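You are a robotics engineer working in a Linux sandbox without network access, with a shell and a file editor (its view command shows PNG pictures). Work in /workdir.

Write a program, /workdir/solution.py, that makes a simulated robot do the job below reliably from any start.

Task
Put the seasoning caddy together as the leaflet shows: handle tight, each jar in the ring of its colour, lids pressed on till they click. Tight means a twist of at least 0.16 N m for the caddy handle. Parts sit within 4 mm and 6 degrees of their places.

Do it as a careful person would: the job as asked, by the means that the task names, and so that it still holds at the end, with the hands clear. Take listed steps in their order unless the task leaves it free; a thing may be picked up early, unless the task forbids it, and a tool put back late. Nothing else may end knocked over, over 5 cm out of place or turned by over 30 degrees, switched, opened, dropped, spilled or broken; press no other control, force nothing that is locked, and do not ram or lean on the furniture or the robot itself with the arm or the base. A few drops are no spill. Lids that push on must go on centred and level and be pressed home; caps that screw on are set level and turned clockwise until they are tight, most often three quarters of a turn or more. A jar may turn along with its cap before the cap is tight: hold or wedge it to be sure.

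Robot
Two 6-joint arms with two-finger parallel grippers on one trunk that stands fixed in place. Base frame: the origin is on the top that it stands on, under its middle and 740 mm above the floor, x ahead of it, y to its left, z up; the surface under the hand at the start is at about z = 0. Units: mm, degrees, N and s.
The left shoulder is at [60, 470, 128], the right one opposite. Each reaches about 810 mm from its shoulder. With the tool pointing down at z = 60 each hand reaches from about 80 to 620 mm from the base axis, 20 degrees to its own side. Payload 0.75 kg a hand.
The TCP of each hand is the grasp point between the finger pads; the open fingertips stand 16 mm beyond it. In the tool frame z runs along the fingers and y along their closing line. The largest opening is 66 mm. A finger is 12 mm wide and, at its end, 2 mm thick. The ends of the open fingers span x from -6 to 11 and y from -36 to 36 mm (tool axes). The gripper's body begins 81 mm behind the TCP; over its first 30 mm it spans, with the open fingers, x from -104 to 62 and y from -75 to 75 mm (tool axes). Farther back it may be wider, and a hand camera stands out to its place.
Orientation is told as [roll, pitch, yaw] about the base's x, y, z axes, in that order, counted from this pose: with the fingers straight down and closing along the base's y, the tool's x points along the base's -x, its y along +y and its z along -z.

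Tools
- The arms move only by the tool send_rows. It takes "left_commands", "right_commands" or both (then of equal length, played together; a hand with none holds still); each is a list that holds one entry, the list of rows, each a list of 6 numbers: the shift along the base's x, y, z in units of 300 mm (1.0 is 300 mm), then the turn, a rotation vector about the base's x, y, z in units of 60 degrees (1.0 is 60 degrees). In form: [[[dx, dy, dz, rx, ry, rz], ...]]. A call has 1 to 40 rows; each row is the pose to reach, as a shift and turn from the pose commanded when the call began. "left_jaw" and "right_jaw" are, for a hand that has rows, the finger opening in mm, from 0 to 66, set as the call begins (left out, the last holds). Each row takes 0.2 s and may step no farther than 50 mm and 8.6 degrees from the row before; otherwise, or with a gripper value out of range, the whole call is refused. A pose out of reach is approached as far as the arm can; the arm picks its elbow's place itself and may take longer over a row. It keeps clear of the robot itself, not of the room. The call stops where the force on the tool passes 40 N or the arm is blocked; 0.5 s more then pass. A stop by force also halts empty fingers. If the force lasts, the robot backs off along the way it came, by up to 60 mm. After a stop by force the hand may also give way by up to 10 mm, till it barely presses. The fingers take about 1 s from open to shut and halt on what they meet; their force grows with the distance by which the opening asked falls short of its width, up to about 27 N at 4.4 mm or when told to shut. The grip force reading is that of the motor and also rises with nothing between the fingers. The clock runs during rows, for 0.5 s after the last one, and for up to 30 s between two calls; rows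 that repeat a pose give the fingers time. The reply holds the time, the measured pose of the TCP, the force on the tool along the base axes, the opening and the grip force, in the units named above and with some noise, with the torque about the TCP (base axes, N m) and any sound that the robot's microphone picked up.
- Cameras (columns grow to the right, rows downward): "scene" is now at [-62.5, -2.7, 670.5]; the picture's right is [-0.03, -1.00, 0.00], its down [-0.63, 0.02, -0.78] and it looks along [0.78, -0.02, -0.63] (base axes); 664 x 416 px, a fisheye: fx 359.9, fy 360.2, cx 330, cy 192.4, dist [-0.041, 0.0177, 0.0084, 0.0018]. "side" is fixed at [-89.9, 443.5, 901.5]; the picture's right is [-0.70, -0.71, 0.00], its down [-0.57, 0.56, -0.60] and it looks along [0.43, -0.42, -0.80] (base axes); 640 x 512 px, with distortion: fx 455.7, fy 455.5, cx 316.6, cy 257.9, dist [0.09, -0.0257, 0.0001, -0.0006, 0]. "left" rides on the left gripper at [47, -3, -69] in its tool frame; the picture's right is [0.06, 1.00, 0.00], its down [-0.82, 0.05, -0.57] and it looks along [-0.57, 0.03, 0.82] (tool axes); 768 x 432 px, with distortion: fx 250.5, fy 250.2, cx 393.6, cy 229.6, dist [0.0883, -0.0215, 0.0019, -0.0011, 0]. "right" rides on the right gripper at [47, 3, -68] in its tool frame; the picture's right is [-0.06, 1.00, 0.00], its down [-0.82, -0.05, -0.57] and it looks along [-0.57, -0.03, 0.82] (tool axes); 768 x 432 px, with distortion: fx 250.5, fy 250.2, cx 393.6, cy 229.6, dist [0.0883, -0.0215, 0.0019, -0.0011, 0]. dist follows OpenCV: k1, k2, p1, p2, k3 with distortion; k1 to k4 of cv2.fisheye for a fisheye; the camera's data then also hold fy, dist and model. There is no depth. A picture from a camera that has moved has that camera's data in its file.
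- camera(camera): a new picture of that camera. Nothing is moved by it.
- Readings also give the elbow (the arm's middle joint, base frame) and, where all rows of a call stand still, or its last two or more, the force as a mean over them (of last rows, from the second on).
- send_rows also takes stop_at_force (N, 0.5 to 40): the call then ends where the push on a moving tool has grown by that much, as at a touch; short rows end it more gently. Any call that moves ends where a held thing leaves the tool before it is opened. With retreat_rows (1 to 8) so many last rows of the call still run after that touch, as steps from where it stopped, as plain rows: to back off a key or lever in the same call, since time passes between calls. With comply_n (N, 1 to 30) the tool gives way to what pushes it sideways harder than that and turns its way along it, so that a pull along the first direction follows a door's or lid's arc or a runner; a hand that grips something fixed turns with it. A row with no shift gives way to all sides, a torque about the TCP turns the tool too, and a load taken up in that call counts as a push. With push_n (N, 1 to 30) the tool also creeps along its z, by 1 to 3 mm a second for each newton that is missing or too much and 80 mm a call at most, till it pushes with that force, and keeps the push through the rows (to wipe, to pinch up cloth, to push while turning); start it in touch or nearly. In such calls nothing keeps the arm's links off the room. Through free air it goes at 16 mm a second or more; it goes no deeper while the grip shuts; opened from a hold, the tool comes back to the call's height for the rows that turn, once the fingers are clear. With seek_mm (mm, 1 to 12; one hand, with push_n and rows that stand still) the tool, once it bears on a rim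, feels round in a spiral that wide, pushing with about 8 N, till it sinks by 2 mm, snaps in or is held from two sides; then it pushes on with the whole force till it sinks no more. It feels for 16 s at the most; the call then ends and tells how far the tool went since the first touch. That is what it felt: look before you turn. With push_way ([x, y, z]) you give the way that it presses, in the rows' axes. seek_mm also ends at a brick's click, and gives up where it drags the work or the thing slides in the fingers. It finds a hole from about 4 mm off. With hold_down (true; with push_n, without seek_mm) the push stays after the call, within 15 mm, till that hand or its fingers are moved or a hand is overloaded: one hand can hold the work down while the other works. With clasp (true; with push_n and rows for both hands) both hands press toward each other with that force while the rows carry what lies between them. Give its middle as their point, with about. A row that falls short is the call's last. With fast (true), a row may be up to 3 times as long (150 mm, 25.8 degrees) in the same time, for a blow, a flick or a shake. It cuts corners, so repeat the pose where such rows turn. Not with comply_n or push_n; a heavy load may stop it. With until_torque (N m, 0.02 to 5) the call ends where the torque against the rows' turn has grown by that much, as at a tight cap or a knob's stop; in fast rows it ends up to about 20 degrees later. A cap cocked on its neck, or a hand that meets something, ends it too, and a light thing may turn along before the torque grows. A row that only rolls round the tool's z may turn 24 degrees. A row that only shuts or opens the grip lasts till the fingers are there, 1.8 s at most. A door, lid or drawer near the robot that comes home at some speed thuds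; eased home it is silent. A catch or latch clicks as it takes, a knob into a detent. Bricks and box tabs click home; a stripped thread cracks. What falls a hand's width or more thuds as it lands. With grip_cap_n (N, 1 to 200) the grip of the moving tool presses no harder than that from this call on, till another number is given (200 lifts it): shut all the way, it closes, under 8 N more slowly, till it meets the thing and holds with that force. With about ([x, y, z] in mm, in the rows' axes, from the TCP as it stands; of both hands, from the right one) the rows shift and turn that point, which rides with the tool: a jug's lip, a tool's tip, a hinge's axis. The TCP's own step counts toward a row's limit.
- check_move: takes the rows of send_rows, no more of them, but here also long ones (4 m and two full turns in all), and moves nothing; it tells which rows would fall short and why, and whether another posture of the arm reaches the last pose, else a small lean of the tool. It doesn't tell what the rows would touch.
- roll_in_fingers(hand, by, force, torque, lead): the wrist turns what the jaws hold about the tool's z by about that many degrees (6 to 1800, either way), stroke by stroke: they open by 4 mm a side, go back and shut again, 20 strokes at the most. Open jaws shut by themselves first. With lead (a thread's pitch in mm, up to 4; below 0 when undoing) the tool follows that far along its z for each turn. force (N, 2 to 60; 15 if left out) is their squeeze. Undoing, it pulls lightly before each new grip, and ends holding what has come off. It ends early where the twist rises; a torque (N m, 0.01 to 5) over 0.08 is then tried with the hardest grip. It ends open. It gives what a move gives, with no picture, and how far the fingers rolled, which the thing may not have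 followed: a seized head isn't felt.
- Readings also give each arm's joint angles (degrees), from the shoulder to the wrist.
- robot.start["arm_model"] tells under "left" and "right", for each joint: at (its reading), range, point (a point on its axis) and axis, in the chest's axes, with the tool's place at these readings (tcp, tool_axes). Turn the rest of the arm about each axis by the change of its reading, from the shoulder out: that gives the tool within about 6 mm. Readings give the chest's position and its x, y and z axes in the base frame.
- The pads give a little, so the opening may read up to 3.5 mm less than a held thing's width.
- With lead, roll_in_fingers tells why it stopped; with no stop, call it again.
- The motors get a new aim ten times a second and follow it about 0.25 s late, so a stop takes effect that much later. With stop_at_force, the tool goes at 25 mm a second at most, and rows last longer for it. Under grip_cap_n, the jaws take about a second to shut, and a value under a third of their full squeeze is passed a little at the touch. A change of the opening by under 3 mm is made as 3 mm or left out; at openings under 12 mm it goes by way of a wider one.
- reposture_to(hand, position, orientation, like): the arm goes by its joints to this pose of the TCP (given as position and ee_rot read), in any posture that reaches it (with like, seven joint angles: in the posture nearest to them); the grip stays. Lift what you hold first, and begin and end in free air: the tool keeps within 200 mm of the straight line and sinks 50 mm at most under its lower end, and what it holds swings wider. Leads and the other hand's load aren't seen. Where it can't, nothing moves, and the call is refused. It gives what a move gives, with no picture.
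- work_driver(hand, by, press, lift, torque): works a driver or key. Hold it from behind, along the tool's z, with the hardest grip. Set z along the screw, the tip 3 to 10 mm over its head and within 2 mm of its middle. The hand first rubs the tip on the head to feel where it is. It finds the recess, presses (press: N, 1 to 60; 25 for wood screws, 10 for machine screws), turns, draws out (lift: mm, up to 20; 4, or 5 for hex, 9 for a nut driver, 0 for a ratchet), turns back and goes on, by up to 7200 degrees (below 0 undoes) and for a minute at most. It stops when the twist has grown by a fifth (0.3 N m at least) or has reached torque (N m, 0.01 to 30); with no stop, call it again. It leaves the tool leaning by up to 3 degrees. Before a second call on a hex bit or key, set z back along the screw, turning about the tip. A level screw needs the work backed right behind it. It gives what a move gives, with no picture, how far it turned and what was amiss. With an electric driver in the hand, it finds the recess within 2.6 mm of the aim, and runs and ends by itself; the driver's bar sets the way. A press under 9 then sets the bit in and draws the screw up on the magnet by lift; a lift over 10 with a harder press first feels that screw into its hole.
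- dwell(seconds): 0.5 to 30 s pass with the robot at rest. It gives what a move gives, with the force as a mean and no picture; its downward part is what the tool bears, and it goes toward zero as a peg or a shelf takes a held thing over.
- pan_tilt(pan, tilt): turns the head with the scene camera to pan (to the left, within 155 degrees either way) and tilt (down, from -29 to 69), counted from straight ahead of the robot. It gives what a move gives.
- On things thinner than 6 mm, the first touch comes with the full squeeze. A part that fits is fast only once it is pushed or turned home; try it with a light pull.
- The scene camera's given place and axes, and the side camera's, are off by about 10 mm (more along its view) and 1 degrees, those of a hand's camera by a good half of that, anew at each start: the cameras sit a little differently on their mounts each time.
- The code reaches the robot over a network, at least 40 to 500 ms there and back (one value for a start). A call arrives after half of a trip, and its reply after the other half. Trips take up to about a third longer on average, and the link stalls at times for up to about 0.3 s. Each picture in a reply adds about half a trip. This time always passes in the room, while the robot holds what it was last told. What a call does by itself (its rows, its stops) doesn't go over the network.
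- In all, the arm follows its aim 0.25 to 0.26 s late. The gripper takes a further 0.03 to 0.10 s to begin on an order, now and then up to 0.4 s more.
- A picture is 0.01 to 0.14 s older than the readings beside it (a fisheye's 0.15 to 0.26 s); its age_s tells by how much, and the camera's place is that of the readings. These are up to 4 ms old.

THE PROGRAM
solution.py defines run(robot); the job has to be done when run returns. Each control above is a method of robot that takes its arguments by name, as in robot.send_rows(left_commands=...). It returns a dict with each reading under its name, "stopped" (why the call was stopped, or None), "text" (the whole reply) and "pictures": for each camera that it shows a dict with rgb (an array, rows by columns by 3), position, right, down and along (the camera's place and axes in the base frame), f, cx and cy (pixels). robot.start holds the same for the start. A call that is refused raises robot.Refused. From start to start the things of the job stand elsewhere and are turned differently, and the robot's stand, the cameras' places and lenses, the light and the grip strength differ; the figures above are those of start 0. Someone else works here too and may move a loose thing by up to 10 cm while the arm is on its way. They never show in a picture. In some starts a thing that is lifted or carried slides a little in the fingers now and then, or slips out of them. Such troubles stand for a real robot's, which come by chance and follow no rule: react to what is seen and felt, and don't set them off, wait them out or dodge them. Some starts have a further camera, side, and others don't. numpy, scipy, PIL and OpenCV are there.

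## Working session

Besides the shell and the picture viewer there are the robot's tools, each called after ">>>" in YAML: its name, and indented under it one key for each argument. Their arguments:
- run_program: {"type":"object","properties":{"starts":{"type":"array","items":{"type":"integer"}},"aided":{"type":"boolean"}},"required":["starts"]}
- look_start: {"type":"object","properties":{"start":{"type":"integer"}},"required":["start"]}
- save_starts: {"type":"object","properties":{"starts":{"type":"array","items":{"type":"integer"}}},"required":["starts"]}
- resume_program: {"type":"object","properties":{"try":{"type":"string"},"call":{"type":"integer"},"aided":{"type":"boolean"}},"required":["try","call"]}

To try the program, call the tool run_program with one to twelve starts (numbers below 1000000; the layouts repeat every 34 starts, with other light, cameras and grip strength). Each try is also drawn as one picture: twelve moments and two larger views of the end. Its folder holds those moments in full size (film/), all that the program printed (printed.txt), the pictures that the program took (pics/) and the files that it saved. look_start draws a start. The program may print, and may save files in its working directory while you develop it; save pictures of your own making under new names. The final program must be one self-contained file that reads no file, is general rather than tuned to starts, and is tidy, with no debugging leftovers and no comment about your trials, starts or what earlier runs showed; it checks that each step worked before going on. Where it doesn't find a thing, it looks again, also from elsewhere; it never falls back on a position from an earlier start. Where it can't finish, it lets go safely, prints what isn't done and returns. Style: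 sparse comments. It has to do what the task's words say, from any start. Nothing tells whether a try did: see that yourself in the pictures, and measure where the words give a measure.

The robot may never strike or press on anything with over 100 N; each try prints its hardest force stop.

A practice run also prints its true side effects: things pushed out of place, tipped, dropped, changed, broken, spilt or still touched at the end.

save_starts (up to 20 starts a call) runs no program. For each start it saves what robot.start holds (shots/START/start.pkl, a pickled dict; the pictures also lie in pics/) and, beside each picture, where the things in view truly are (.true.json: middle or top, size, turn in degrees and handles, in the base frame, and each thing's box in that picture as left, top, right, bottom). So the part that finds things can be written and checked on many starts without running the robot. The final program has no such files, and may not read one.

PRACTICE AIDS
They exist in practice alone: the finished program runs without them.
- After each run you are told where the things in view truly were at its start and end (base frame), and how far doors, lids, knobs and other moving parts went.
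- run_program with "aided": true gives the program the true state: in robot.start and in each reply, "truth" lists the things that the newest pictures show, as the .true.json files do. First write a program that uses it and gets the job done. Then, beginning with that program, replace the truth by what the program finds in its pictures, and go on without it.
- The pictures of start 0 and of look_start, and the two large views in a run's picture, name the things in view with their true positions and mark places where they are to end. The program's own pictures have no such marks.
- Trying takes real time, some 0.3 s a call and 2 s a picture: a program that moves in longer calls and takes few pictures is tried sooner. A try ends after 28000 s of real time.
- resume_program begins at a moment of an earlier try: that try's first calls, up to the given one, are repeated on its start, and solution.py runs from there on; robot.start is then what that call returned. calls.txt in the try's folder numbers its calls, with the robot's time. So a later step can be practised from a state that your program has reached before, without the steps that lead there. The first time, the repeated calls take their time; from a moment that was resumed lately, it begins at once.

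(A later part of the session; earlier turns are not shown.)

```bash
cd /workdir && cat src/k_job.py src/g_cell.py src/f_room.py src/e_rig.py
```

```text
# ---------------------------------------------------------------- the job

TIGHT = 0.18  # N m, with a margin


class Job(Hands):
    def __init__(self, robot):
        super().__init__(robot)
        self.twist, self.grudges = 0.0, {kind: np.zeros((2, len(grip.holds))) for kind, grip in GRIPS.items()}
        self.kept = {}  #DBG

    def insist(self, step, tries):
        """Repeats a step till it tells that it is through, and mends what goes wrong."""
        trouble, faults = None, 0
        for _ in range(tries):
            try:
                if trouble:
                    self.recover(trouble.doubted)
                trouble = None
                checkpoint(self)  #DBG
                if step():
                    return
            except Retry as why:
                dbg('RETRY', why)  #DBG
                trouble, faults = why, faults + 1
                if faults > 7:
                    break
        raise GiveUp(trouble or "too many tries")

    def fill(self, kind, seats):
        """Moves one thing of this kind toward its seat; tells whether all seats are filled."""
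        self.find_all(kind)
        for thing in self.all_of(kind):
            if thing.seat in seats and not thing.seat.thing and thing.seat.holds(thing):
                thing.seat.thing, thing.done = thing, True
                dbg('DONE', thing.name, apart(thing.pose, thing.seat.pose)[:3], self.arms[0].clock, self.arms[1].clock)  #DBG
        if all(seat.thing for seat in seats):
            return True
        thing, seat = self.next_pair(kind, [seat for seat in seats if not seat.thing])
        if kind is not LID and seat.holds(thing):
            thing.seat = seat
        else:
            self.move(*self.plan(thing, seat))
        return False

    def move(self, thing, side, choice, seat):
        """Takes a thing and puts it on a seat. A hold that fails is the less liked from then on."""
        arm, hold = self.arms[side], GRIPS[thing.kind].holds[choice]
        if thing is self.plate and seat.on:
            self.travel(arm, shifted(seat.pose @ hold, 60 * UP), 66)
            self.check_caddy(self.shoot(arm))
        try:
            self.take(arm, thing, hold)
            self.put(arm, seat)
        except Retry:
            self.grudges[thing.kind][side] += 1 + 4 * (np.arange(len(GRIPS[thing.kind].holds)) == choice)
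            raise

    def next_pair(self, kind, seats):
        """The seat that is hardest to fill, and the handiest thing for it."""
        things = [thing for thing in self.all_of(kind) if not thing.done]
        takes = [self.take_costs(thing) for thing in things]
        pairs = []
        for seat in seats:
            puts, occupant = self.put_costs(kind, seat, things), self.occupant(kind, seat)
            options = [(min((take + puts).min(), 14 + take.min() + puts.min(), 999), i) for i, take in enumerate(takes)
                       if seat.colour in (None, things[i].colour) and occupant in (None, things[i])]
            if options:
                cost, i = min(options)
                pairs.append((np.mean([min(option[0], 60) for option in options]) if cost < 999 else -1, things[i], seat))
        if not pairs:
            raise Retry("a " + kind.name + " is missing")
        return max(pairs, key=lambda pair: pair[0])[1:]

    def set_down(self, arm):
        """Puts the load on one of the handiest spare places."""
        thing = arm.load
        seats = self.spare_seats(thing, [arm.shoulder])
        costs = [self.costs(arm, thing.kind, seat.pose, [thing], inverse(arm.grip)[None]).min() + 50 * (seat.on is self.base)
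                 for seat in seats]
        for seat in [seats[i] for i in np.argsort(costs) if np.isfinite(costs[i])][:3]:
            try:
                return self.put(arm, seat)
            except Retry:
                if not arm.load:
                    raise
        raise Retry("there is no room to set down the " + thing.name)

    def lay_down(self, arm):
        """Lowers a load where it is, till it bears, and lets go of it."""
        idle = arm.force[2]
        while arm.load:
            arm.sink(6)
            if arm.force[2] > idle + 8 or self.room(arm, arm.tool[None], self.balls(arm, arm.width))[0] < -8:
                arm.load = None
                self.free_hand(arm)

    def free_hand(self, arm):
        if arm.load:
            self.set_down(arm)
        elif not arm.parked:
            arm.relax()
            arm.set_jaw(max(arm.width, 20) + 10)
            arm.rise(40)

    def recover(self, doubted):
        for arm in self.arms:
            self.free_hand(arm)
        if doubted in (self.plate, self.base):
            self.find_large(doubted)
        elif doubted in self.things:
            self.find_again(doubted)

    def tighten(self):
        """Screws the handle down stroke by stroke, bearing on it so that the base stays; tells whether it is tight."""
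        handle, hold = self.all_of(HANDLE)[0], pose(DOWNWARD, 86 * UP)
        arm = min(self.arms, key=lambda arm: self.costs(arm, HANDLE, handle.pose, [handle], hold[None]).min())
        self.reach_for(arm, handle, hold)
        arm.roll_to(-164)
        friction = np.mean([arm.roll_to(angle) for angle in range(-159, -143, 3)])
        for stroke in range(9):
            self.shut(arm, handle, 27.5)
            arm.sink(1.5)
            twist = 0.0
            while arm.meant[5] < 136 and twist < 0.5 * TIGHT:
                if arm.roll_to(arm.meant[5] + 16) - friction > 0.6 * TIGHT:
                    twist = np.mean([arm.roll_to(arm.meant[5] + 2) for _ in range(6)][1:]) - friction
                    dbg('  twist', stroke, arm.q[5], friction, twist, arm.force)  #DBG
            arm.set_jaw(46)
            arm.sink(-0.8)
            self.twist = max(self.twist, twist)
            self.check_caddy(self.shoot(arm))
            if self.twist >= TIGHT:
                break
            arm.roll_to(-144)
        arm.rise(HOVER)
        handle.pose = self.base.pose @ flat(0, 0, PLATE_TOP)
        return self.twist >= TIGHT

    def steps(self):
        """The leaflet's steps: a kind of thing and its seats."""
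        yield SPACER, [Seat(self.base, flat(*pin, BOARD_TOP), 36) for pin in PINS]
        yield PLATE, [Seat(self.base, flat(0, 0, PLATE_TOP), 10, 1.2)]
        yield HANDLE, [Seat(self.base, flat(0, 0, PLATE_TOP + 4), 8, 1.3)]
        yield JAR, [Seat(self.plate, flat(*ring, -WELL), WELL, 1.5, colour) for colour, ring in self.rings.items()]
        yield LID, [Seat(jar, flat(0, 0, 63), 3.5) for jar in self.all_of(JAR)]
        yield SPOON, self.spoon_seats()

    def work(self):
        for kind, seats in self.steps():
            seats = self.kept.setdefault(kind, seats)  #DBG
            self.insist(lambda: self.fill(kind, seats), 8 + 4 * len(seats))
            if kind is HANDLE:
                if self.twist >= TIGHT: continue  #DBG
                self.insist(self.tighten, 3)

    def wind_up(self):
        """Frees the hands, takes them out of the way and tells what isn't done."""
        for step, arm in itertools.product((self.free_hand, self.lay_down, self.park), self.arms):
            try:
                step(arm)
            except Retry as why:
                print(f"The {arm.side} hand: {why}")
        for kind in (SPACER, PLATE, HANDLE, JAR, LID, SPOON):
            short = max(self.LOOSE.count(kind), 1) - sum(thing.done for thing in self.all_of(kind))
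            if short:
                print(f"Not done: {short} x {kind.name}")
        if self.twist < TIGHT:
            print("Not done: the handle isn't tight")


def run(robot):
    job = Job(robot)
    try:
        job.take_stock()
        job.work()
    except (GiveUp, Retry) as why:
        print("Can't go on:", why)
    finally:
        job.wind_up()
# ---------------------------------------------------------------- moving about

def bent(path, lack):
    """A path, bent at random away from where it lacks room."""
    dice, now, steps = np.random.default_rng(0), lack(path), np.arange(len(path))
    for _ in range(150):
        if now.max() < 1:
            break
        at, width = dice.choice(steps, p=now / now.sum()), dice.integers(4, 25)
        bump = np.interp(steps, [max(at - width, -1), at, min(at + width, steps[-1])], [0, 1, 0])
        trial, new = shifted(path, bump[:, None] * dice.normal(0, 4 + now[at] / 2, 3)), now.copy()
        new[bump > 0] = lack(trial[bump > 0])
        if norm(new) < norm(now):
            path, now = trial, new
    return path


class Cell:
    """The arms and the things around them."""

    def __init__(self, robot):
        self.robot = robot
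        self.arms = [Arm(robot, "left"), Arm(robot, "right")]
        self.things = [Thing(TRUNK, np.eye(4))] + [Thing(ARM_FOOT, flat(*arm.shoulder[:2])) for arm in self.arms]
        self.floor = 150.0  # hands and loads cross the table above this

    def all_of(self, *kinds):
        return [thing for thing in self.things if thing.kind in kinds]

    def other(self, arm):
        return self.arms[arm is self.arms[0]]

    @staticmethod
    def rest_of(arm):
        return arm.shoulder * [0, 0.87, 0] + [290, 0, 250]

    @staticmethod
    def balls(arm, width):
        if not arm.load:
            return hand_balls(width)
        return np.vstack([hand_balls(width), np.pad(carry(arm.grip, arm.load.kind.skin), ((0, 0), (0, 1)))])

    def room(self, arm, T, balls, without=()):
        things = [thing for thing in self.things if thing not in without and thing is not arm.load]
        return clearance(arm, T, balls, things + [Thing(IDLE_HAND, flat(*self.rest_of(self.other(arm))))])

    def ways(self, arm, here, goal, balls):
        """Ways from one pose to another, the lowest first, each as a list of legs."""
        hang = max(T[2, 3] - np.min(carry(T, balls[:, :3])[:, 2] - balls[:, 3]) for T in (here, goal))
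        step = apart(goal, here)
        if norm(step[:2]) < 30 and norm(step[3:]) < 20:
            yield [straight(here, goal, 20)]
        for rise in (0, 25, 50, 80, 120, 160):
            height = max(here[2, 3], goal[2, 3], self.floor + hang) + rise
            for pull in (0, 70, 140):
                up, over = (arm.within_reach(shifted(T, (height - T[2, 3]) * UP), pull) for T in (here, goal))
                yield [straight(here, up, 28), arm.route(up, over), straight(over, goal, 28)]

    def travel(self, arm, goal, jaw=None):
        """Takes the hand over whatever is in the way to a pose."""
        self.park(self.other(arm))
        arm.parked = False
        ends, balls = np.array([arm.tool, goal]), self.balls(arm, max(arm.width, jaw or 0))
        end_room, end_slack = np.minimum(self.room(arm, ends, balls), 10), min(arm.slack(ends).min(), 0)

        def lack(path):
            """By how much each pose is too near to something or too far for the arm."""
            away = [norm(path[:, :2, 3] - T[:2, 3]) + norm(apart(path, T)[:, 3:]) for T in ends]
            wanted = np.minimum(np.min(end_room[:, None] - 2.5 + 0.2 * np.array(away), 0), 18)
            return np.maximum(wanted - self.room(arm, path, balls), 0) + 3 * np.maximum(end_slack - 1.5 - arm.slack(path), 0)

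        tried = []
        for legs in self.ways(arm, *ends, balls):
            rows = np.concatenate([np.concatenate([leg, leg[-1:][:len(leg) > 1]]) for leg in legs])
            path = np.concatenate([straight(A, B, 12) for A, B in zip([ends[0], *rows], rows)])
            tried.append((norm(lack(path)), path))
            if tried[-1][0] == 0:
                break
        else:
            paths = [bent(path, lack) for _, path in sorted(tried, key=lambda entry: entry[0])[:3]]
            rows = min(paths, key=lambda path: lack(path).max())
            dbg('  bent', arm.side, goal[:3, 3], min(t[0] for t in tried), np.array([lack(path).max() for path in paths]))  #DBG
            if lack(rows).max() > 10:
                raise Retry("no free way for the hand")
        arm.follow(rows, jaw=jaw)

    def park(self, arm):
        if arm.parked:
            return
        other = self.other(arm)
        other.parked, was = True, other.parked
        options = pose(tool_turn(np.arange(-180, 180, 20)), self.rest_of(arm))
        fit = (arm.slack(options) > 0) & (self.room(arm, options, hand_balls(66)) > 20)
        try:
            self.travel(arm, options[np.argmin(np.abs(arm.joints(options)[:, 5] - np.clip(arm.q[5], -60, 60)) + 1000 * ~fit)])
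            arm.parked = True
        finally:
            other.parked = was

    def shoot(self, arm):
        reply = self.robot.camera(camera=arm.side)
        DBG['truth'] = reply.get('truth')  #DBG
        return View(reply["pictures"][arm.side], arm)

    def vantages(self, arm, target, distance, pitches=(-40, -25, -10, 5, 20, 35), rolls=(-20, 0, 20)):
        """Free poses from which the camera has the target above the fingers."""
        R = tool_turn(*np.array(list(itertools.product(range(-180, 180, 15), pitches, rolls)), float).T)
        T = pose(R, target - R @ carry(arm.mount(), distance * unit([0, -0.5, 1])))
        T = T[(arm.slack(T) > 4) & (T[:, 2, 3] > self.floor + 15)]
        return T[self.room(arm, T, hand_balls(66)) > 20] if len(T) else T

    def look(self, target, distance=260.0, aside=(0, 0), arms=None):
        """A picture of a place, from above it or from some way aside, by the hand that is better placed."""
        best = (np.inf, None, None)
        for arm in arms or self.arms:
            T = self.vantages(arm, target, distance)
            if len(T):
                q = arm.joints(T)
                cost = norm((T @ arm.mount())[:, :2, 3] - target[:2] - aside) / 3 + 0.15 * np.abs(q[:, 5] - arm.q[5]) + 15 * arm.parked
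                if cost.min() < best[0]:
                    best = (cost.min(), arm, T[cost.argmin()])
        _, arm, T = best
        if not arm:
            return []
        try:
            self.travel(arm, T, None if arm.load else 66)
        except Retry:
            return []
        return [self.shoot(arm)]


# ---------------------------------------------------------------- room to move

FINGER_BALLS = np.array([(x, y, z, r) for z, y, r, xs in (
    (15.2, 1.3, 1.3, (-0.5, 3.5, 7.5)), (9, 2.7, 2.2, (-2, 3, 8)), (2, 4.5, 3.3, (-3.5, 2.5, 8.5)), (-8, 7.5, 5, (-5.5, 1.5, 8.5)),
    (-20, 11, 8, (-8, 0, 9)), (-35, 15, 12, (-11, 9)), (-52, 19, 16, (-13, 9)), (-70, 23, 20, (-13, 13))) for x in xs])
BODY_BALLS = np.array([(x, y, -98, 21) for x in (-14, 14) for y in (-60, -36, -12, 12, 36, 60)]
                      + [(-84, 0, -115, 38), (-45, 0, -130, 24), (52, 0, -78, 17), (0, 0, -135, 38), (0, 0, -170, 38), (0, 0, -200, 40)])


def hand_balls(width):
    finger = FINGER_BALLS + [0, width / 2, 0, 0]
    return np.vstack([finger, finger * [1, -1, 1, 1], BODY_BALLS])


def gaps(things, centres, most=40.0):
    """The distance of each point from the nearest thing or the table, up to a limit."""
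    least = np.minimum(centres[..., 2], most)
    for thing in things:
        solids = thing.kind.solids
        local = carry(inverse(thing.pose), centres)
        near = ((local > thing.kind.low - most) & (local < thing.kind.high + most)).all(-1)
        if near.any():
            corner = solids[:, 6]
            d = np.abs(local[near][:, None] - solids[:, :3]) - solids[:, 3:6]
            d = np.stack([box_distance(d[..., :2] + corner[:, None]) - corner, d[..., 2]], -1)
            least[near] = np.minimum(least[near], box_distance(d).min(-1))
    return least


def tops(things, points):
    """The height of what lies under these points: the table, a mat or a board."""
    heights = np.zeros(points.shape[:-1])
    for thing in things:
        if thing.kind in (MAT, RACK, BASE, PLATE):
            board = thing.kind.solids[0]
            inside = (np.abs(carry(inverse(thing.pose), points)[..., :2] - board[:2]) < board[3:5]).all(-1)
            heights = np.maximum(heights, inside * round(thing.pose[2, 3] + board[2] + board[5]))
    return heights


def box_distance(d):
    return norm(np.maximum(d, 0)) + np.minimum(d.max(-1), 0)


def clearance(arm, T, balls, things):
    """How far the arm and these balls of the tool's frame stay from the things at each pose, up to 25 mm."""
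    q = arm.joints(T)
    upper = spin(2, q[:, 0]) @ spin(1, q[:, 1])
    elbow = arm.shoulder + carry(pose(upper), [(0, 0, UPPER_RISE), (ELBOW_SET, 0, UPPER_RISE)])
    fore = (upper @ spin(1, np.maximum(q[:, 2], 12)))[:, None, :, 2]
    forearm = carry(T, [(0, 0, -WRIST_TO_TCP)]) - fore * np.array([45, 90, 135, 180])[:, None]
    centres = np.concatenate([carry(T, balls[:, :3]), forearm, elbow], 1)
    return np.minimum((gaps(things, centres, 65.0) - np.r_[balls[:, 3], [40] * 4, 18, 35]).min(1), 25)


# ---------------------------------------------------------------- things, and the calibration on them

class Thing:
    def __init__(self, kind, pose):
        self.kind, self.pose, self.name = kind, pose, kind.name
        self.done, self.seat, self.colour, self.tint, self.mark = False, None, None, None, None

    @property
    def middle(self):
        return carry(self.pose, self.kind.middle)


class Seat:
    """A place for a thing on another, or on the table. The thing enters it from some height on, if it is within the play."""

    def __init__(self, on, local, entry=0.0, play=1.5, colour=None):
        self.on, self.local, self.entry, self.play = on, local, entry, play
        self.colour, self.thing = colour, None

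    @property
    def pose(self):
        return self.on.pose @ self.local if self.on else self.local

    def holds(self, thing):
        """Whether a thing sits here as it should."""
        kind, M = thing.kind, inverse(self.pose) @ thing.pose
        off = carry(M, kind.middle) - kind.middle
        lean = abs(wrap(lean_of(M), 180 if kind is SPACER else 360))
        turned = abs(yaw_of(M)) > {PLATE: 10, SPOON: 4.5}.get(kind, 180)
        return norm(off[:2]) < 4.5 and abs(off[2]) < 6 and lean < 8 and not turned and self.colour in (None, thing.colour)


class Rig:
    """Calibrates the arms on sightings of level things that stand still."""

    FLOOR = np.diag([0.15, 0.15, 0.15, 0.05, 0.05, 0.05]) ** 2

    def __init__(self, arms):
        self.arms, self.marks, self.heights, self.sightings = arms, [], [], {}

    def mark(self, M):
        self.marks.append(np.r_[M[:3, 3], yaw_of(M)])
        self.heights.append(M[2, 3])
        return len(self.marks) - 1

    def place_of(self, mark):
        return flat(*self.marks[mark])

    def add(self, view, mark, fit):
        noise = np.linalg.inv(fit.information + 1e-3 * np.eye(6)) + self.FLOOR
        self.sightings[id(view), mark] = (self.arms.index(view.arm), view.q, mark, inverse(view.pose) @ fit.pose,
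                                          np.linalg.cholesky(np.linalg.inv(noise)).T)

    def forget(self, view, mark):
        self.sightings.pop((id(view), mark), None)

    def solve(self, rounds=2):
        side, q, mark, seen, whiten = (np.array(column) for column in zip(*self.sightings.values()))
        n = len(Arm.SPREAD)

        def misfit(x):
            marks, found = x[2 * n:].reshape(-1, 4), np.zeros_like(seen)
            for i, arm in enumerate(self.arms):
                errors = x[i * n:i * n + n]
                found[side == i] = arm.tool_at(q[side == i], errors) @ arm.mount(errors) @ seen[side == i]
            gap = apart(found, pose(spin(2, marks[mark, 3]), marks[mark, :3]))
            return np.r_[(whiten @ gap[..., None]).ravel(), x[:2 * n] / np.tile(Arm.SPREAD, 2), (marks[:, 2] - self.heights) / 0.3]

        x = np.concatenate([arm.errors for arm in self.arms] + self.marks)
        for _ in range(rounds):
            miss = misfit(x)
            J = np.stack([misfit(x + 0.01 * e) - miss for e in np.eye(len(x))], 1) / 0.01
            weight = np.ones(len(miss))
            for _ in range(10):
                step = -np.linalg.solve(J.T @ (J * weight[:, None]) + 1e-4 * np.eye(len(x)), J.T @ (weight * miss))
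                self.strain = np.sum((miss + J @ step)[:6 * len(q)].reshape(-1, 6) ** 2, 1)
                weight[:6 * len(q)] = np.repeat(1 / (1 + self.strain / 15), 6)
            x = x + step
        self.arms[0].errors, self.arms[1].errors, self.marks = x[:n], x[n:2 * n], list(x[2 * n:].reshape(-1, 4))
```

```bash
cd /workdir && cat src/b_arm.py && cat dev/rp.py && ls runs | tail -12
```

```text
# ---------------------------------------------------------------- arms

ELBOW_SET, UPPER_RISE, FOREARM, WRIST_TO_TCP = 59.55, 300.0, 300.0, 199.8
JOINT_LOW = np.array([-170.0, -100, 24, -100, 14, -167])
JOINT_HIGH = np.array([170.0, 67, 174, 100, 122, 167])
JOINT_PLAY = np.array([0.25, 0.54, 0.47, 0.12, 0.13, 0.29])
JOINT_GIVE = np.array([0.4, 0.54, 0.56, 1.0, 1.8, 1.8])  # degrees a N m


def forward(q):
    """The tool's pose from the shoulder for joint angles q."""
    q = np.asarray(q, float)
    upper = spin(2, q[..., 0]) @ spin(1, q[..., 1])
    fore = upper @ spin(1, q[..., 2])
    R = fore @ spin(2, q[..., 3]) @ spin(1, q[..., 4]) @ spin(2, q[..., 5])
    return pose(R, upper @ [ELBOW_SET, 0, UPPER_RISE] + fore[..., 2] * FOREARM + R[..., 2] * WRIST_TO_TCP)


def backward(T):
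    """Joint angles for poses from the shoulder; the elbow's is negative beyond reach."""
    wrist = T[..., :3, 3] - T[..., :3, 2] * WRIST_TO_TCP
    out, high = norm(wrist[..., :2]), wrist[..., 2]
    upper, bent = np.hypot(ELBOW_SET, UPPER_RISE), np.arctan2(ELBOW_SET, UPPER_RISE)
    cosine = (out ** 2 + high ** 2 - upper ** 2 - FOREARM ** 2) / (2 * upper * FOREARM)
    fold = np.arccos(np.clip(cosine, -1, 1))
    lift = np.arctan2(out, high) - np.arctan2(FOREARM * np.sin(fold), upper + FOREARM * np.cos(fold)) - bent
    q0, q1, q2 = bearing(wrist), np.degrees(lift), np.degrees(fold + bent)
    W = np.swapaxes(spin(2, q0) @ spin(1, q1 + q2), -1, -2) @ T[..., :3, :3]
    q5 = np.degrees(np.arctan2(W[..., 2, 1], -W[..., 2, 0]))
    return np.stack([q0, q1, q2 - 500 * np.maximum(cosine - 1, 0), bearing(W[..., :3, 2]), lean_of(W), q5], -1)


def sag(q):
    """By how much the joints' aims must differ from q to bear the arm's weight."""
    upper, fore = np.sin(np.radians([q[..., 1] + 11.2, q[..., 1] + q[..., 2]]))
    tool = forward(q * [0, 1, 1, 1, 1, 1])[..., 0, 2]
    elbow = 0.55 * fore + 0.2 * tool
    return -np.stack([0 * tool, 0.85 * upper + elbow, elbow, 0 * tool, 0.3 * tool, 0 * tool], -1)


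def straight(A, B, step=20.0, angle=6.0):
    """Poses along a straight line, without the first."""
    shift, rotation = B[:3, 3] - A[:3, 3], twist(B @ inverse(A))[3:]
    n = int(max(norm(shift) / step, norm(rotation) / angle)) + 1
    t = np.arange(1, n + 1)[:, None] / n
    return pose(turn(t * rotation) @ A[:3, :3], A[:3, 3] + t * shift)


class Arm:
    """One arm. Poses are true ones: the readings put right by the calibration."""

    SPREAD = np.array([0.8, 0.6, 0.6, 2.5, 2.5, 3.5, 5.0, 4.0, 6.0, 0.6, 0.6, 0.6,
                       1.5, 1.5, 0.5, 0.1, 0.1, 0.1])

    def __init__(self, robot, side):
        self.robot, self.side = robot, side
        start = robot.start
        self.shoulder = np.add(start["arm_model"][side]["point"][1], start["chest position"])
        self.errors = np.zeros(18)  # joint offsets, camera mount, shoulder mount
        self.note(start)
        self.anchor()
        self.lens = inverse(self.read_pose(start)) @ camera_pose(start["pictures"][side])
        self.load, self.grip = None, None  # the thing held, and its pose in the tool's frame
        self.parked, self.clicked = False, False

    def read_pose(self, reply):
        R = Rotation.from_euler("xyz", reply[self.side + "_ee_rot"], degrees=True).as_matrix()
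        return pose(R @ DOWNWARD, reply[self.side + "_position"])

    def note(self, reply):
        self.q = backward(shifted(self.read_pose(reply), -self.shoulder))
        self.width, self.force = reply[self.side + "_width"], np.array(reply[self.side + "_contact_force"])
        self.clock = reply["clock"]  #DBG

    def tool_at(self, q, errors=None):
        errors = self.errors if errors is None else errors
        return shifted(untwist(errors[12:]) @ forward(q + errors[:6]), self.shoulder)

    def mount(self, errors=None):
        errors = self.errors if errors is None else errors
        return pose(turn(errors[9:12]) @ self.lens[:3, :3], self.lens[:3, 3] + errors[6:9])

    @property
    def tool(self):
        return self.tool_at(self.q)

    def joints(self, T):
        q = backward(inverse(untwist(self.errors[12:])) @ shifted(T, -self.shoulder)) - self.errors[:6]
        q[..., 5] = wrap(q[..., 5])
        return q

    def slack(self, T):
        """How many degrees the tightest joint has to spare at these poses."""
        q = self.joints(T)
        return np.minimum(q - JOINT_LOW, JOINT_HIGH - q).min(-1)

    def within_reach(self, T, pull=0.0):
        """The pose, drawn toward the middle of the arm's range as far as needed, and then some."""
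        out = (T[:3, 3] - self.shoulder) * [1, 1, 0]
        options = shifted(T, np.arange(0, 200, 5)[:, None] * unit(out) * np.sign(350 - norm(out)))
        return options[min(np.argmax(self.slack(options) > -1) + int(pull / 5), 39)]

    def route(self, A, B):
        """Poses from A to B by the joints, with a load kept as level as the arm allows."""
        ends = self.joints(np.array([A, B]))
        steps = np.abs(apart(*(self.tool_at(np.linspace(*ends, 13)[part]) for part in (slice(1, 13), slice(12)))))
        t = np.linspace(0, 1, int(12 * max(norm(steps[:, :3]).max() / 44, norm(steps[:, 3:]).max() / 7.6)) + 2)[1:, None]
        path = self.tool_at(ends[0] + t * (ends[1] - ends[0]))
        if self.load:
            axes = path[:, :3, :3] @ self.grip[:3, 2]
            wanted = unit((1 - t) * (A[:3, :3] @ self.grip[:3, 2]) + t * axes[-1])
            righting = np.array([swing(a, b) for a, b in zip(axes, wanted)])
            for share in (1, 0.6, 0.3):
                level = pose(turn(share * righting) @ path[:, :3, :3], path[:, :3, 3])
                if self.load.kind is JAR or self.slack(level).min() > -1.5:
                    return level
        return path

    def aims_for(self, joints):
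        """The aims that lead through these joint angles, each joint aimed ahead by its friction band."""
        last, aims = self.meant, [self.aim]
        lead = self.aim - last - sag(last)
        for q in joints:
            moves = np.abs(q - last) > 0.04
            lead = np.where(moves, np.sign(q - last) * JOINT_PLAY, lead * [0, 1, 1, 1, 1, 1])
            last = np.where(moves, q, last)
            aim = last + sag(last) + lead
            step = apart(forward(aim), forward(aims[-1]))
            aims += list(np.linspace(aims[-1], aim, int(max(norm(step[:3]) / 47, norm(step[3:]) / 8.2)) + 2)[1:])
        return np.array(aims[1:])

    def send(self, aims, jaw=None, learn=0.0):
        """Plays the aims as rows. A share of the miss, in free air, is put down to the aim lying elsewhere."""
        T, origin = forward(aims), forward(self.aim)
        rows = np.c_[(T[:, :3, 3] - origin[:3, 3]) / 300, twist(T @ inverse(origin))[:, 3:] / 60]
        options = {self.side + "_commands": [rows.round(6).tolist()]}
        if jaw is not None:
            options[self.side + "_jaw"] = float(np.clip(jaw, 0, 66))
        expected = self.q
        for middle in aims - sag(aims):
            expected = np.clip(expected, middle - JOINT_PLAY, middle + JOINT_PLAY)
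        try:
            reply = self.robot.send_rows(**options)
        except self.robot.Refused as why:
            raise Retry(f"a move was refused: {why}")
        self.note(reply)
        self.clicked |= "snap" in reply["text"] or "click" in reply["text"]
        self.aim = aims[-1] + learn * (self.q - expected)
        dbg(self.side, len(rows), 'learn', learn, 'miss', apart(forward(self.q), forward(expected)), 'dq', 10 * (self.q - expected), 'q', self.q, 'F', self.force, 'w', self.width, reply['stopped'] or '', to='arm')  #DBG
        if reply["stopped"] or "out of reach" in reply["text"]:
            self.anchor()
        return reply

    def anchor(self):
        """Takes up the aim anew after the robot has set it by itself."""
        self.aim, self.meant, self.landings = self.q + sag(self.q), self.q, 0

    def run(self, joints, jaw=None, learn=1.0, pressing=False):
        if np.minimum(joints - JOINT_LOW, JOINT_HIGH - joints).min() < -6:
            raise Retry("a pose is out of reach")
        aims, self.meant = self.aims_for(joints), joints[-1]
        if learn == 1:
            self.landings = 0
        for part in np.array_split(aims, (len(aims) + 39) // 40):
            reply = self.send(part, jaw, learn)
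            if reply["stopped"] and not pressing:
                raise Retry("the hand was stopped: " + reply["stopped"])
        return reply

    def follow(self, path, **options):
        return self.run(self.joints(path), **options)

    def rise(self, height, **options):
        goal = self.within_reach(shifted(self.tool, height * UP))
        return self.follow(np.concatenate([straight(self.tool, goal, 15), [goal]]), **options)

    def sink_to(self, T, **options):
        return self.follow(np.concatenate([straight(self.tool_at(self.meant), T, 5), [T]]), learn=0.0, **options)

    def sink(self, depth, **options):
        return self.sink_to(shifted(self.tool_at(self.meant), -depth * UP), **options)

    def roll_to(self, angle):
        """Turns the last joint alone; gives the torque against a clockwise turn."""
        path = np.linspace(self.meant, np.r_[self.meant[:5], angle], int(abs(angle - self.meant[5]) / 8.1) + 2)
        return self.run(path[1:], learn=0.0)[self.side + "_wrist_torque"][2]

    def push(self, force):
        """Presses straight down by so much more: each joint is aimed as far ahead as it gives."""
        levers = (forward(self.q + np.eye(6))[:, 2, 3] - forward(self.q)[2, 3]) * np.degrees(0.001)
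        return self.run(np.tile(self.meant - force * levers * JOINT_GIVE, (2, 1)), learn=0.0, pressing=True)

    def relax(self):
        """Stops pressing, and stays where it is."""
        self.meant, ease = self.q, self.q + sag(self.q)
        return self.send(np.linspace(self.aim, ease, int(np.abs(ease - self.aim).max() / 2) + 2)[1:])

    def set_jaw(self, width):
        return self.send(self.aim[None], width)

    def arrive(self, T, points, within, tries=4, stroke=1.0):
        """Comes down on a pose, always from the same side, till these points of the tool are true to it."""
        q = self.joints(T)
        back = self.joints(shifted(T, 12 * UP)) - q
        back = stroke * np.where(back < 0, -1, 1) * np.maximum(np.abs(back), 0.5)
        for attempt in range(tries):
            self.landings += 1
            self.run(q + back * np.array([1, 1, 0.5, 0, 0])[:, None], learn=max(0.9 / self.landings, 0.25))
            miss = carry(self.tool, points) - carry(T, points)
            dbg('    arrive', miss.mean(0), norm(miss[:, :2]).max())  #DBG
            if norm(miss[:, :2]).max() < within * (1 + 0.15 * attempt) and np.abs(miss[:, 2]).max() < 3:
                break


import sys,glob; sys.path.insert(0,'/workdir/dev')
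from lib import *
import lib
from rec import load
class _R: pass
class Replay:
    """job = state at the last checkpoint <= n; view(n) = picture of call n"""
    def __init__(s,run,n=10**9):
        s.run=run if '/' in run else 'runs/'+run; DBG['robot']=_R()
        s.log={m:(name,k,r) for m,name,k,r in load(s.run,False)}
        s.at(n)
    def at(s,n):
        c=max(m for m in (int(f.split('_')[-1][:-4]) for f in glob.glob(s.run+'/ck_*.pkl')) if m<=n)
        s.job=restore(f'{s.run}/ck_{c}.pkl'); return s.job
    def view(s,n):
        name,k,r=s.log[n]; side=k['camera']; p=dict(r['pictures'][side]); p['rgb']=cv2.imdecode(p['jpg'],1)[...,::-1].copy()
        if side not in('left','right'): return View(p)
        arm=s.job.arms[side=='right']; m=max(m for m in s.log if m<n and side+'_width' in s.log[m][2]); arm.note(s.log[m][2]); DBG['truth']=r.get('truth')
        return View(p,arm)
    def shots(s,a=0,b=10**9): return [n for n,(name,k,r) in s.log.items() if name=='camera' and a<=n<=b]
def sheet(ims,cols=3,S=420):
    ims=[cv2.resize(i,(S,S*i.shape[0]//i.shape[1]),interpolation=cv2.INTER_AREA) for i in ims]
    while len(ims)%cols: ims.append(0*ims[0])
    cv2.imwrite('/workdir/view/a.png',np.vstack([np.hstack(ims[i:i+cols]) for i in range(0,len(ims),cols)]))
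026_start4
026_start8
027_start20
028_start20
029_start10
029_start13
029_start14
029_start15
029_start16
029_start6
029_start7
029_start9
```

```bash
cd /workdir && cat src/d_shapes.py src/h_find.py
```

```text
# ---------------------------------------------------------------- shapes

def circle(r, z, x=0.0, y=0.0, gap=2.5):
    count = max(int(2 * np.pi * r / gap), 12)
    a = np.arange(count) * 2 * np.pi / count
    return np.c_[x + r * np.cos(a), y + r * np.sin(a), z + 0 * a, -np.sin(a), np.cos(a), 0 * a]


def stroke(a, b, gap=2.5):
    a, b = np.array(a, float), np.array(b, float)
    count = max(int(norm(b - a) / gap), 1)
    return np.c_[a + (np.arange(count)[:, None] + 0.5) / count * (b - a), np.tile(unit(b - a), (count, 1))]


def square(half, z, x=0.0, y=0.0):
    corners = half * CORNERS + [x, y]
    return [stroke([*a, z], [*b, z], 6) for a, b in zip(corners, np.roll(corners, 1, 0))]


class Shape:
    manner = None
    sight = np.array([1.0, 2, 4, 7, 11, 16, 22, 30, 40, 52, 66])

    def edges(self, eye, coarse=False):
        """Points and tangents of the edges that show from this eye."""
        lines = self.lines(eye)
        if coarse:
            lines = lines[::len(lines) // 110 + 1]
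        ways = unit(eye - lines[:, :3])
        probes = lines[:, None, :3] + ways[:, None] * self.sight[:, None]
        lines = lines[~self.covers(probes).any(1)]
        return lines[:, :3], lines[:, 3:]


class Lathe(Shape):
    """A turned shape: its profile as (radius, height), and the circles that show as edges even off its outline."""

    def __init__(self, profile, rims, at=(0, 0), gap=2.5):
        self.r, self.z = np.array(profile, float).T
        self.at, self.gap = np.r_[at, 0.0], gap
        self.rims = np.vstack([circle(r, z, *at, gap) for r, z in rims])
        normals = np.c_[np.r_[0, np.diff(self.z), 0], np.r_[-1, -np.diff(self.r), 1]]
        self.bends = [(circle(r, z, *at, gap), r, z, normals[i:i + 2]) for i, (r, z) in enumerate(profile) if (r, z) not in rims]

    def lines(self, eye):
        eye, lines = eye - self.at, [self.rims]
        for ring, r, z, normals in self.bends:
            facing = np.outer((ring[:, :2] - self.at[:2]) @ eye[:2] / r - r, normals[:, 0]) + (eye[2] - z) * normals[:, 1]
            lines.append(ring[facing.prod(1) < 0])
        for r0, r1, z0, z1 in zip(self.r, self.r[1:], self.z, self.z[1:]):
            cosine = (r0 + (eye[2] - z0) * (r1 - r0) / max(z1 - z0, 1e-3)) / (norm(eye[:2]) + 1e-6)
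            if z1 - z0 > 0.5 and abs(cosine) < 1:
                gap = self.gap * norm(eye - z0 * UP) / np.sqrt(abs(norm(eye[:2]) ** 2 - r0 ** 2) + 1)
                for a in np.arctan2(eye[1], eye[0]) + np.arccos(cosine) * np.array([1, -1]):
                    way = np.array([np.cos(a), np.sin(a), 0])
                    lines.append(stroke(self.at + r0 * way + z0 * UP, self.at + r1 * way + z1 * UP, gap))
        return np.vstack(lines)

    def covers(self, points):
        points = points - self.at
        return norm(points[..., :2]) < np.interp(points[..., 2], self.z, self.r, 0, 0) - 0.15


class Board(Shape):
    """A board with marks on its top and turned parts that stand on it."""

    def __init__(self, half, low, high, marks=(), posts=()):
        self.half, self.low, self.high, self.posts = half * np.ones(2), low, high, posts
        self.fixed = np.vstack(square(half, low) + square(half, high) + list(marks))

    def lines(self, eye):
        return np.vstack([self.fixed] + [post.lines(eye) for post in self.posts])

    def covers(self, points):
        height = points[..., 2]
        inside = (np.abs(points[..., :2]) < self.half).all(-1) & (height > self.low) & (height < self.high)
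        for post in self.posts:
            inside |= post.covers(points)
        return inside


class Pile(Shape):
    """A thing and some further marks on it, as it shows past the things that stand on it."""

    sight = np.r_[1.0, 2, np.arange(4, 120, 6)]

    def __init__(self, thing, marks, things):
        self.shape, self.pose, self.marks, self.things = thing.kind.shape, thing.pose, marks, things

    def lines(self, eye):
        return np.vstack([self.shape.lines(eye)] + self.marks)

    def covers(self, points):
        return self.shape.covers(points) | (gaps(self.things, carry(self.pose, points), 2.0) < 1.5)


class Spoon(Shape):
    """A stick with half an ellipsoid on top, its hollow toward x. The stick shows from a height on."""

    def __init__(self, shown, r=4.5, top=80, middle=(3.6, 0, 96), half=(7, 10.4, 14.1)):
        self.stick = Lathe([(r, shown), (r, top)], [(r, shown)])
        self.middle, self.half = np.array(middle, float), np.array(half, float)

    def lines(self, eye):
        eye_ = (eye - self.middle) / self.half
        way, far = unit(eye_), norm(eye_)
        ring = circle(1, 0, gap=0.2).reshape(-1, 2, 3)
        limb = np.sqrt(1 - far ** -2) * ring @ turn(swing(UP, way)).T + [way / far, 0 * way]
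        bowl = np.concatenate([np.roll(ring, 1, -1), limb[limb[:, 0, 0] < -0.2]]) * self.half
        return np.vstack([self.stick.lines(eye), np.c_[bowl[:, 0] + self.middle, unit(bowl[:, 1])]])

    def covers(self, points):
        inner = (points - self.middle) / self.half
        return self.stick.covers(points) | (norm(inner) < 0.97) & (inner[..., 0] < 0)


def block(half_x, half_y, low, high, x=0.0, y=0.0, corner=0.0):
    return x, y, (low + high) / 2, half_x, half_y, (high - low) / 2, corner


def drum(r, low, high, x=0.0, y=0.0):
    return block(r, r, low, high, x, y, r)


class Kind:
    """What a thing looks like, at rest and in the hand, and the room it takes."""

    def __init__(self, name, shape, solids, held=None):
        self.name, self.shape, self.held, self.solids = name, shape, held or shape, np.array(solids, float)
        self.low = (self.solids[:, :3] - self.solids[:, 3:6]).min(0)
        self.high = (self.solids[:, :3] + self.solids[:, 3:6]).max(0)
        self.middle = (self.low + self.high) / 2

    def skin(self):
        """Points over its surface."""
        points = []
        for x, y, z, half_x, half_y, half_z, corner in self.solids:
            rim = circle(half_x, 0, gap=10)[:, :3] if corner == half_x else np.vstack(square((half_x, half_y), 0))[::2, :3]
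            points += [rim + [x, y, height] for height in np.linspace(z - half_z, z + half_z, int(half_z / 10) + 2)]
            if half_x > 50:
                points.append(grid(half_x, 18) + [x, y, z - half_z])
        return np.vstack(points)


SIDES = np.array([(1, 0), (0, 1), (-1, 0), (0, -1)], float)
PINS, RINGS, SPOON_HOLES = 80 * CORNERS, 42 * CORNERS, 74 * SIDES
LABELS = [side for corner in CORNERS for side in square((28, 6), 0.2, *corner * [42, 85])]
RACK_HOLES = [(0, y) for y in (-105, -35, 35, 105)]
BOARD_TOP, PLATE_TOP, MAT_TOP = 18.0, 50.0, 10.0
WELL = PLATE_TOP - BOARD_TOP

BASE = Kind("base", Board(94.7, 4.2, 16.6, posts=[Lathe([(2.9, 18), (2.9, 52), (1.8, 54)], [(2.9, 18.2), (1.8, 54)], c) for c in PINS]
                          + [Lathe([(7.9, 18), (7.9, 44), (2.9, 44), (2.9, 60), (1.9, 62)], [(7.8, 18), (7.9, 44), (2.8, 44.4), (1.9, 62)])]),
            [block(95, 95, 0, 18), drum(8, 0, 44), drum(3, 0, 62)] + [drum(3, 0, 54, *c) for c in PINS])
PLATE = Kind("plate", Board(93, -6, 0, [circle(r, 0.25, *c, 5) for c in RINGS for r in (27.1, 34)] + [circle(3.9, 0)]
                            + [circle(4.05, 0, *c) for c in PINS] + [circle(5.6, 0, *c) for c in SPOON_HOLES]),
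             [block(93, 93, -6, 0)] + [drum(8, -26, 0, *c) for c in SPOON_HOLES])
SPACER = Kind("spacer", Lathe([(7.9, 0), (7.9, 26)], [(7.9, 0), (7.9, 26), (4.3, 0), (4.3, 26)], gap=1.5), [drum(8, 0, 26)])
HANDLE = Kind("handle", Lathe([(8.9, 0), (8.9, 14), (5.9, 22.5), (5.9, 60.3), (13.7, 68.8), (13.7, 90), (10, 93.3)],
                              [(8.9, 0)]),
              [drum(9, 0, 18), drum(6, 0, 70), drum(14, 64, 94)])
JAR = Kind("jar", Lathe([(25.7, 1.5), (25.7, 50)], [(25.7, 1.5), (25.7, 50), (25.9, 66)]), [drum(26.5, 0, 66)],
           Lathe([(25.7, 1.5), (25.7, 50)], [(25.7, 1.5), (25.7, 50), (25.9, 66), (22.7, 66)]))
LID = Kind("lid", Lathe([(22, 0), (22, 6), (26, 6), (26, 11), (8.8, 11), (8.8, 23.5), (7, 26)], [(26, 6), (26, 11), (8.8, 11), (8.8, 23.5)]),
           [drum(26.5, 0, 12), drum(9, 0, 26)])
SPOON = Kind("spoon", Spoon(29), [drum(4.5, 0, 85), block(4.5, 10.5, 82, 110, corner=4)],
             Lathe([(4.5, 0), (4.5, 40)], [(4.5, 0)], gap=1.0))
JAR.shape.manner = JAR.held.manner = "smooth"
RACK = Kind("rack", Board((14, 125), 10, 37, [circle(5.6, 37, *c) for c in RACK_HOLES] + square((125, 158), MAT_TOP, -95)),
            [block(125, 158, 0, MAT_TOP, -95), block(14, 125, 0, 37)])
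MAT = Kind("mat", Board((125, 145), 0, MAT_TOP), [block(125, 145, 0, MAT_TOP)] + [drum(2.5, 0, 22, x, 115) for x in range(-98, 99, 49)])
LEAFLET = Kind("leaflet", Board((148.5, 210.7), -0.5, 0), [block(151, 213, -120, 0)])
LEAFLET_LEAN = flat(0, 0, 6) @ pose(spin(1, -60)) @ flat(148.5, 0)
WALLS = Kind("walls", None, [block(100, 2000, 0, 2000, 305), block(2000, 100, 0, 2000, y=-745), block(300, 100, 0, 2000, y=900)])
TRUNK = Kind("trunk", None, [drum(55, 0, 45), drum(45, 0, 300, -10), drum(90, 250, 800, -60)])
IDLE_HAND = Kind("idle hand", None, [drum(45, -20, 400), drum(115, 65, 400)])
ARM_FOOT = Kind("arm's foot", None, [drum(106, 0, 80), drum(72, 0, 170)])


# ---------------------------------------------------------------- finding things in pictures

COLOURS = ("green", "orange", "red", "white")
RING_TINTS = np.array([(-0.32, 0.88), (0.34, 0.55), (0.8, 0.2), (0.02, 0.04)])
FILL_TINTS = np.array([(-0.13, 0.55), (0.3, 0.43), (0.63, 0.34), (0.02, 0.1)])


def lying(heading, z, dip=0.0):
    return pose(spin(2, heading) @ spin(1, 90 - dip), (0, 0, z))


def laid(kind, heading):
    """A spacer or the handle on its side, with its middle over the origin."""
    return lying(heading, *((12, 4) if kind is HANDLE else (8, 0))) @ flat(*-kind.middle)


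def rests(kind, spot, things):
    """The ways in which a loose thing may rest near a spot: on the table, on a board or across a board's edge."""
    reach = 90 if kind is HANDLE else kind.high[0] + 14
    levels = np.unique(tops(things, spot + np.vstack([circle(r, 0, gap=8) for r in (reach / 2, reach)])[:, :3]))
    poses, low = [flat(0, 0, z) for z in levels], levels[0]
    if kind is SPACER:
        poses += [lying(a, z + 8) @ flat(0, 0, -13) for a in range(0, 180, 20) for z in levels]
    elif kind is HANDLE:
        slopes = [(z, 5) for z in levels] + [(low, 12), (low + 11, -4)] * (len(levels) > 1)
        poses += [lying(a, z + 8.5, dip) @ flat(0, 0, -7) for a in range(0, 360, 10) for z, dip in slopes]
    elif len(levels) > 1:
        poses += [pose(spin(2, a) @ spin(1, lean), (0, 0, low + z)) for a in range(0, 360, 45) for lean, z in ((13, 5), (24, 9))]
    return shifted(np.array(poses), spot * [1, 1, 0])


def patch(xs, ys, step):
    return np.array([(x, y, 0.0) for x in np.arange(xs[0], xs[1] + 1, step) for y in np.arange(ys[0], ys[1] + 1, step)])


def shows(view, points, size=14.0):
    """Whether a view shows these points with some room around, from near enough and from above."""
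    C = view.pose
    eye, local = C[:3, 3] - points, carry(inverse(C), points)
    around = view.sees(view.pixels(local[..., None, :] + size * np.c_[SIDES, np.zeros(4)])).all(-1)
    return around & (local[..., 2] > 40) & (eye[..., 2] > 0.45 * norm(eye)) & (norm(eye) < 480)


def watchers(views, point, things, count=3):
    """The views that show a point best, among those with a free line of sight."""
    eyes = [(view, view.pose[:3, 3] - point) for view in views if shows(view, point)]
    eyes.sort(key=lambda entry: norm(entry[1]) ** 2 / entry[1][2])
    free = (view for view, eye in eyes if gaps(things, point + unit(eye) * np.arange(14, 170, 7)[:, None], 5.0).min() > 0)
    return list(itertools.islice(free, count))


def mean_tint(views, points, manner=None):
    tints = np.concatenate([view.tint(points, manner) for view in views])
    tints = tints[~np.isnan(tints[:, 0])]
    return np.median(tints, 0) if len(tints) else np.zeros(2)


def match_colours(tints, known):
    """Which of the known tints each of these is, none of them twice."""
    return min(itertools.permutations(range(len(known)), len(tints)), key=lambda order: np.sum((known[list(order)] - tints) ** 2))


def fill_tint(M, views):
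    return mean_tint(views, carry(M, np.vstack([circle(10, z)[:, :3] for z in (25, 40)])), "smooth")


def find_board(kind, poses, views, spots):
    """The score and pose of a large thing, looked for around each of these spots."""
    def nearest(M):
        return sorted(views, key=lambda view: norm(view.pose[:3, 3] - carry(M, kind.middle)))[:4]

    tries = [shifted(np.array(poses), spot) for spot in spots]
    tries = sorted((search(kind.shape, M, nearest(M[0]), grid(40, 5), 2.5) for M in tries), key=lambda t: -t[0])
    score, M = max((search(kind.shape, [pose(spin(2, a) @ M[:3, :3], M[:3, 3]) for a in (-4, -2, 0, 2, 4)], nearest(M), grid(8, 2), 1.2)
                    for _, M in tries[:4]), key=lambda t: t[0])
    return score, Fit(kind.shape, M, nearest(M), [5, 5, 0.01, 0.01, 0.01, 3], (3, 2, 1.5)).pose


def examine(kind, poses, views, half=8, slack=3.0, guesses=1):
    """The score and pose of a loose thing that may be near one of these poses."""
    poses, level = np.array(poses), kind is not SPOON and np.abs(np.array(poses)[:, 2, 2]).min() > 0.996
    step = np.clip(min(norm(carry(poses[0], kind.skin) - view.pose[:3, 3]).min() for view in views) / 70, 0.8, 2)
    spread = slack * np.array([1, 1, 1, 2, 2, 2] if len(views) > 1 else [1, 1, 0.1, 0.7, 0.7, 2])
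    if len(poses) > 30:
        M = search(kind.shape, poses[::5 if len(poses) > 40 else 1], views, grid(half, 4), 2.5)[1]
        poses = poses[poses[:, :3, 2] @ M[:3, 2] > 0.94]

    def settled(M):
        if not level:
            fit = Fit(kind.shape, M, views, spread, (4, 3, 2, 1.5))
            M = fit.pose
        if kind is not SPOON and abs(M[2, 2]) > 0.996:
            M = pose(turn(swing(M[:3, 2], UP * M[2, 2])) @ M[:3, :3], M[:3, 3])
            fit = Fit(kind.shape, M, views, spread * [1, 1, 1, 0.01, 0.01, 1], (4, 3, 2, 1.5)[2 - 2 * level:])
        return fit

    M = max((settled(M) for _, M in peaks(kind.shape, poses, views, grid(half, step), 2.5, guesses)), key=lambda fit: fit.share).pose
    return likeness(kind, M, views), M


def likeness(kind, M, views):
    """How much the views look like this thing at this pose, by its outline and its colour."""
    score = search(kind.shape, [M], views, np.zeros((1, 3)), 1.2)[0]
    if kind in (SPACER, HANDLE):
        tints = np.concatenate([view.tint(carry(M, circle(4, 10)[:, :3])) for view in views])
        score += 0.3 * np.mean(tints[:, 1] > 0.75) - 0.1
    if kind is JAR:
        inside, around = ([np.log(sample(view.image(), view.project(carry(M, np.vstack(rings)[:, :3]))) + 8) for view in views]
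                          for rings in ([circle(14, 45), circle(14, 20)], [circle(60, 25, gap=5)]))
        strangeness = np.mean([np.median(norm(a[:, None] - b).min(1)) for a, b in zip(inside, around)])
        score += 2 * min(strangeness, 0.12) - 0.1
    return score


def vacant(kind, M, things):
    """Whether a thing at this pose keeps out of the others. Rings and holes look like jars and lids, so these must be off the boards."""
    axis = carry(M, np.linspace(4, kind.high[2] - 4, 6)[:, None] * UP)
    over = [np.abs(carry(inverse(thing.pose), axis)[:, :2]).max(1).min() for thing in things if thing.kind in (PLATE, BASE)]
    others = [thing for thing in things if thing.kind not in (MAT, RACK)]
    return gaps(others, np.maximum(axis + UP, [-1e4, -1e4, 5])).min() > 4 and (kind not in (JAR, LID) or min(over) > 80)


def brass_spots(views, spots):
    """Those of the spots where some views show brass, the plainest first."""
    hits = []
    for view in views:
        points = spots + np.array([8, 16, 24])[:, None, None] * UP
        tint, eye = view.tint(points), view.pose[:3, 3] - spots
        brass = np.clip(tint[..., 1] - 0.8, 0, 0.4) * (np.abs(tint[..., 0] - 0.35) < 0.45)
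        valid = (eye[:, 2] > 0.45 * norm(eye)) & (norm(eye) < 450) & (carry(inverse(view.pose), spots)[:, 2] > 40)
        hits.append(np.where(valid[None], brass, np.nan))
    seen = np.sum(~np.isnan(hits), 0)
    strength, found = (np.nansum(hits, 0) / (seen + 1)).max(0), []
    while strength.max() > 0.03 and len(found) < 16:
        found.append(spots[strength.argmax()])
        strength[norm(spots - found[-1]) < 15] = 0
    return found


def hunt(kinds, views, xs, ys, things, least=0.36):
    """Loose things of these kinds within some bounds, the likeliest first. A kind is listed once for each that is wanted."""
    found, kinds, things, known = [], list(kinds), list(things), len(things)
    for kind in dict.fromkeys(kinds):
        if kind in (SPACER, HANDLE):
            spots = patch(xs, ys, 4)
            spots[:, 2] = np.maximum(tops(things, spots) - MAT_TOP, 0)
            spots = brass_spots(views, spots[gaps([thing for thing in things if thing.kind is not MAT], spots + 28 * UP, 3.0) > 2])
        else:
            near = [(spot, watchers(views, spot + 15 * UP + kind.middle, things)) for spot in patch(xs, ys, 44)]
            tries = [search(kind.shape, [flat(*spot[:2], 5)], best, grid(24, 4), 2.5) for spot, best in near if best]
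            spots = []
            for _, M in sorted(tries, key=lambda t: -t[0]):
                if len(spots) < 12 and all(norm(M[:2, 3] - spot[:2]) > 20 for spot in spots) and vacant(kind, M, things):
                    spots.append(M[:3, 3] * [1, 1, 0])
        for spot in spots:
            best = watchers(views, spot + (45 if kind is JAR else 22) * UP, things, 4)
            if best:
                found.append((*examine(kind, rests(kind, spot, things), best), kind, best))
    for score, M, kind, best in sorted(found, key=lambda t: -t[0]):
        if kind in kinds and score > least and vacant(kind, M, things):
            kinds.remove(kind)
            things.append(Thing(kind, M))
            things[-1].tint = fill_tint(M, best)
            things[-1].score = score  #DBG
    return things[known:]
```

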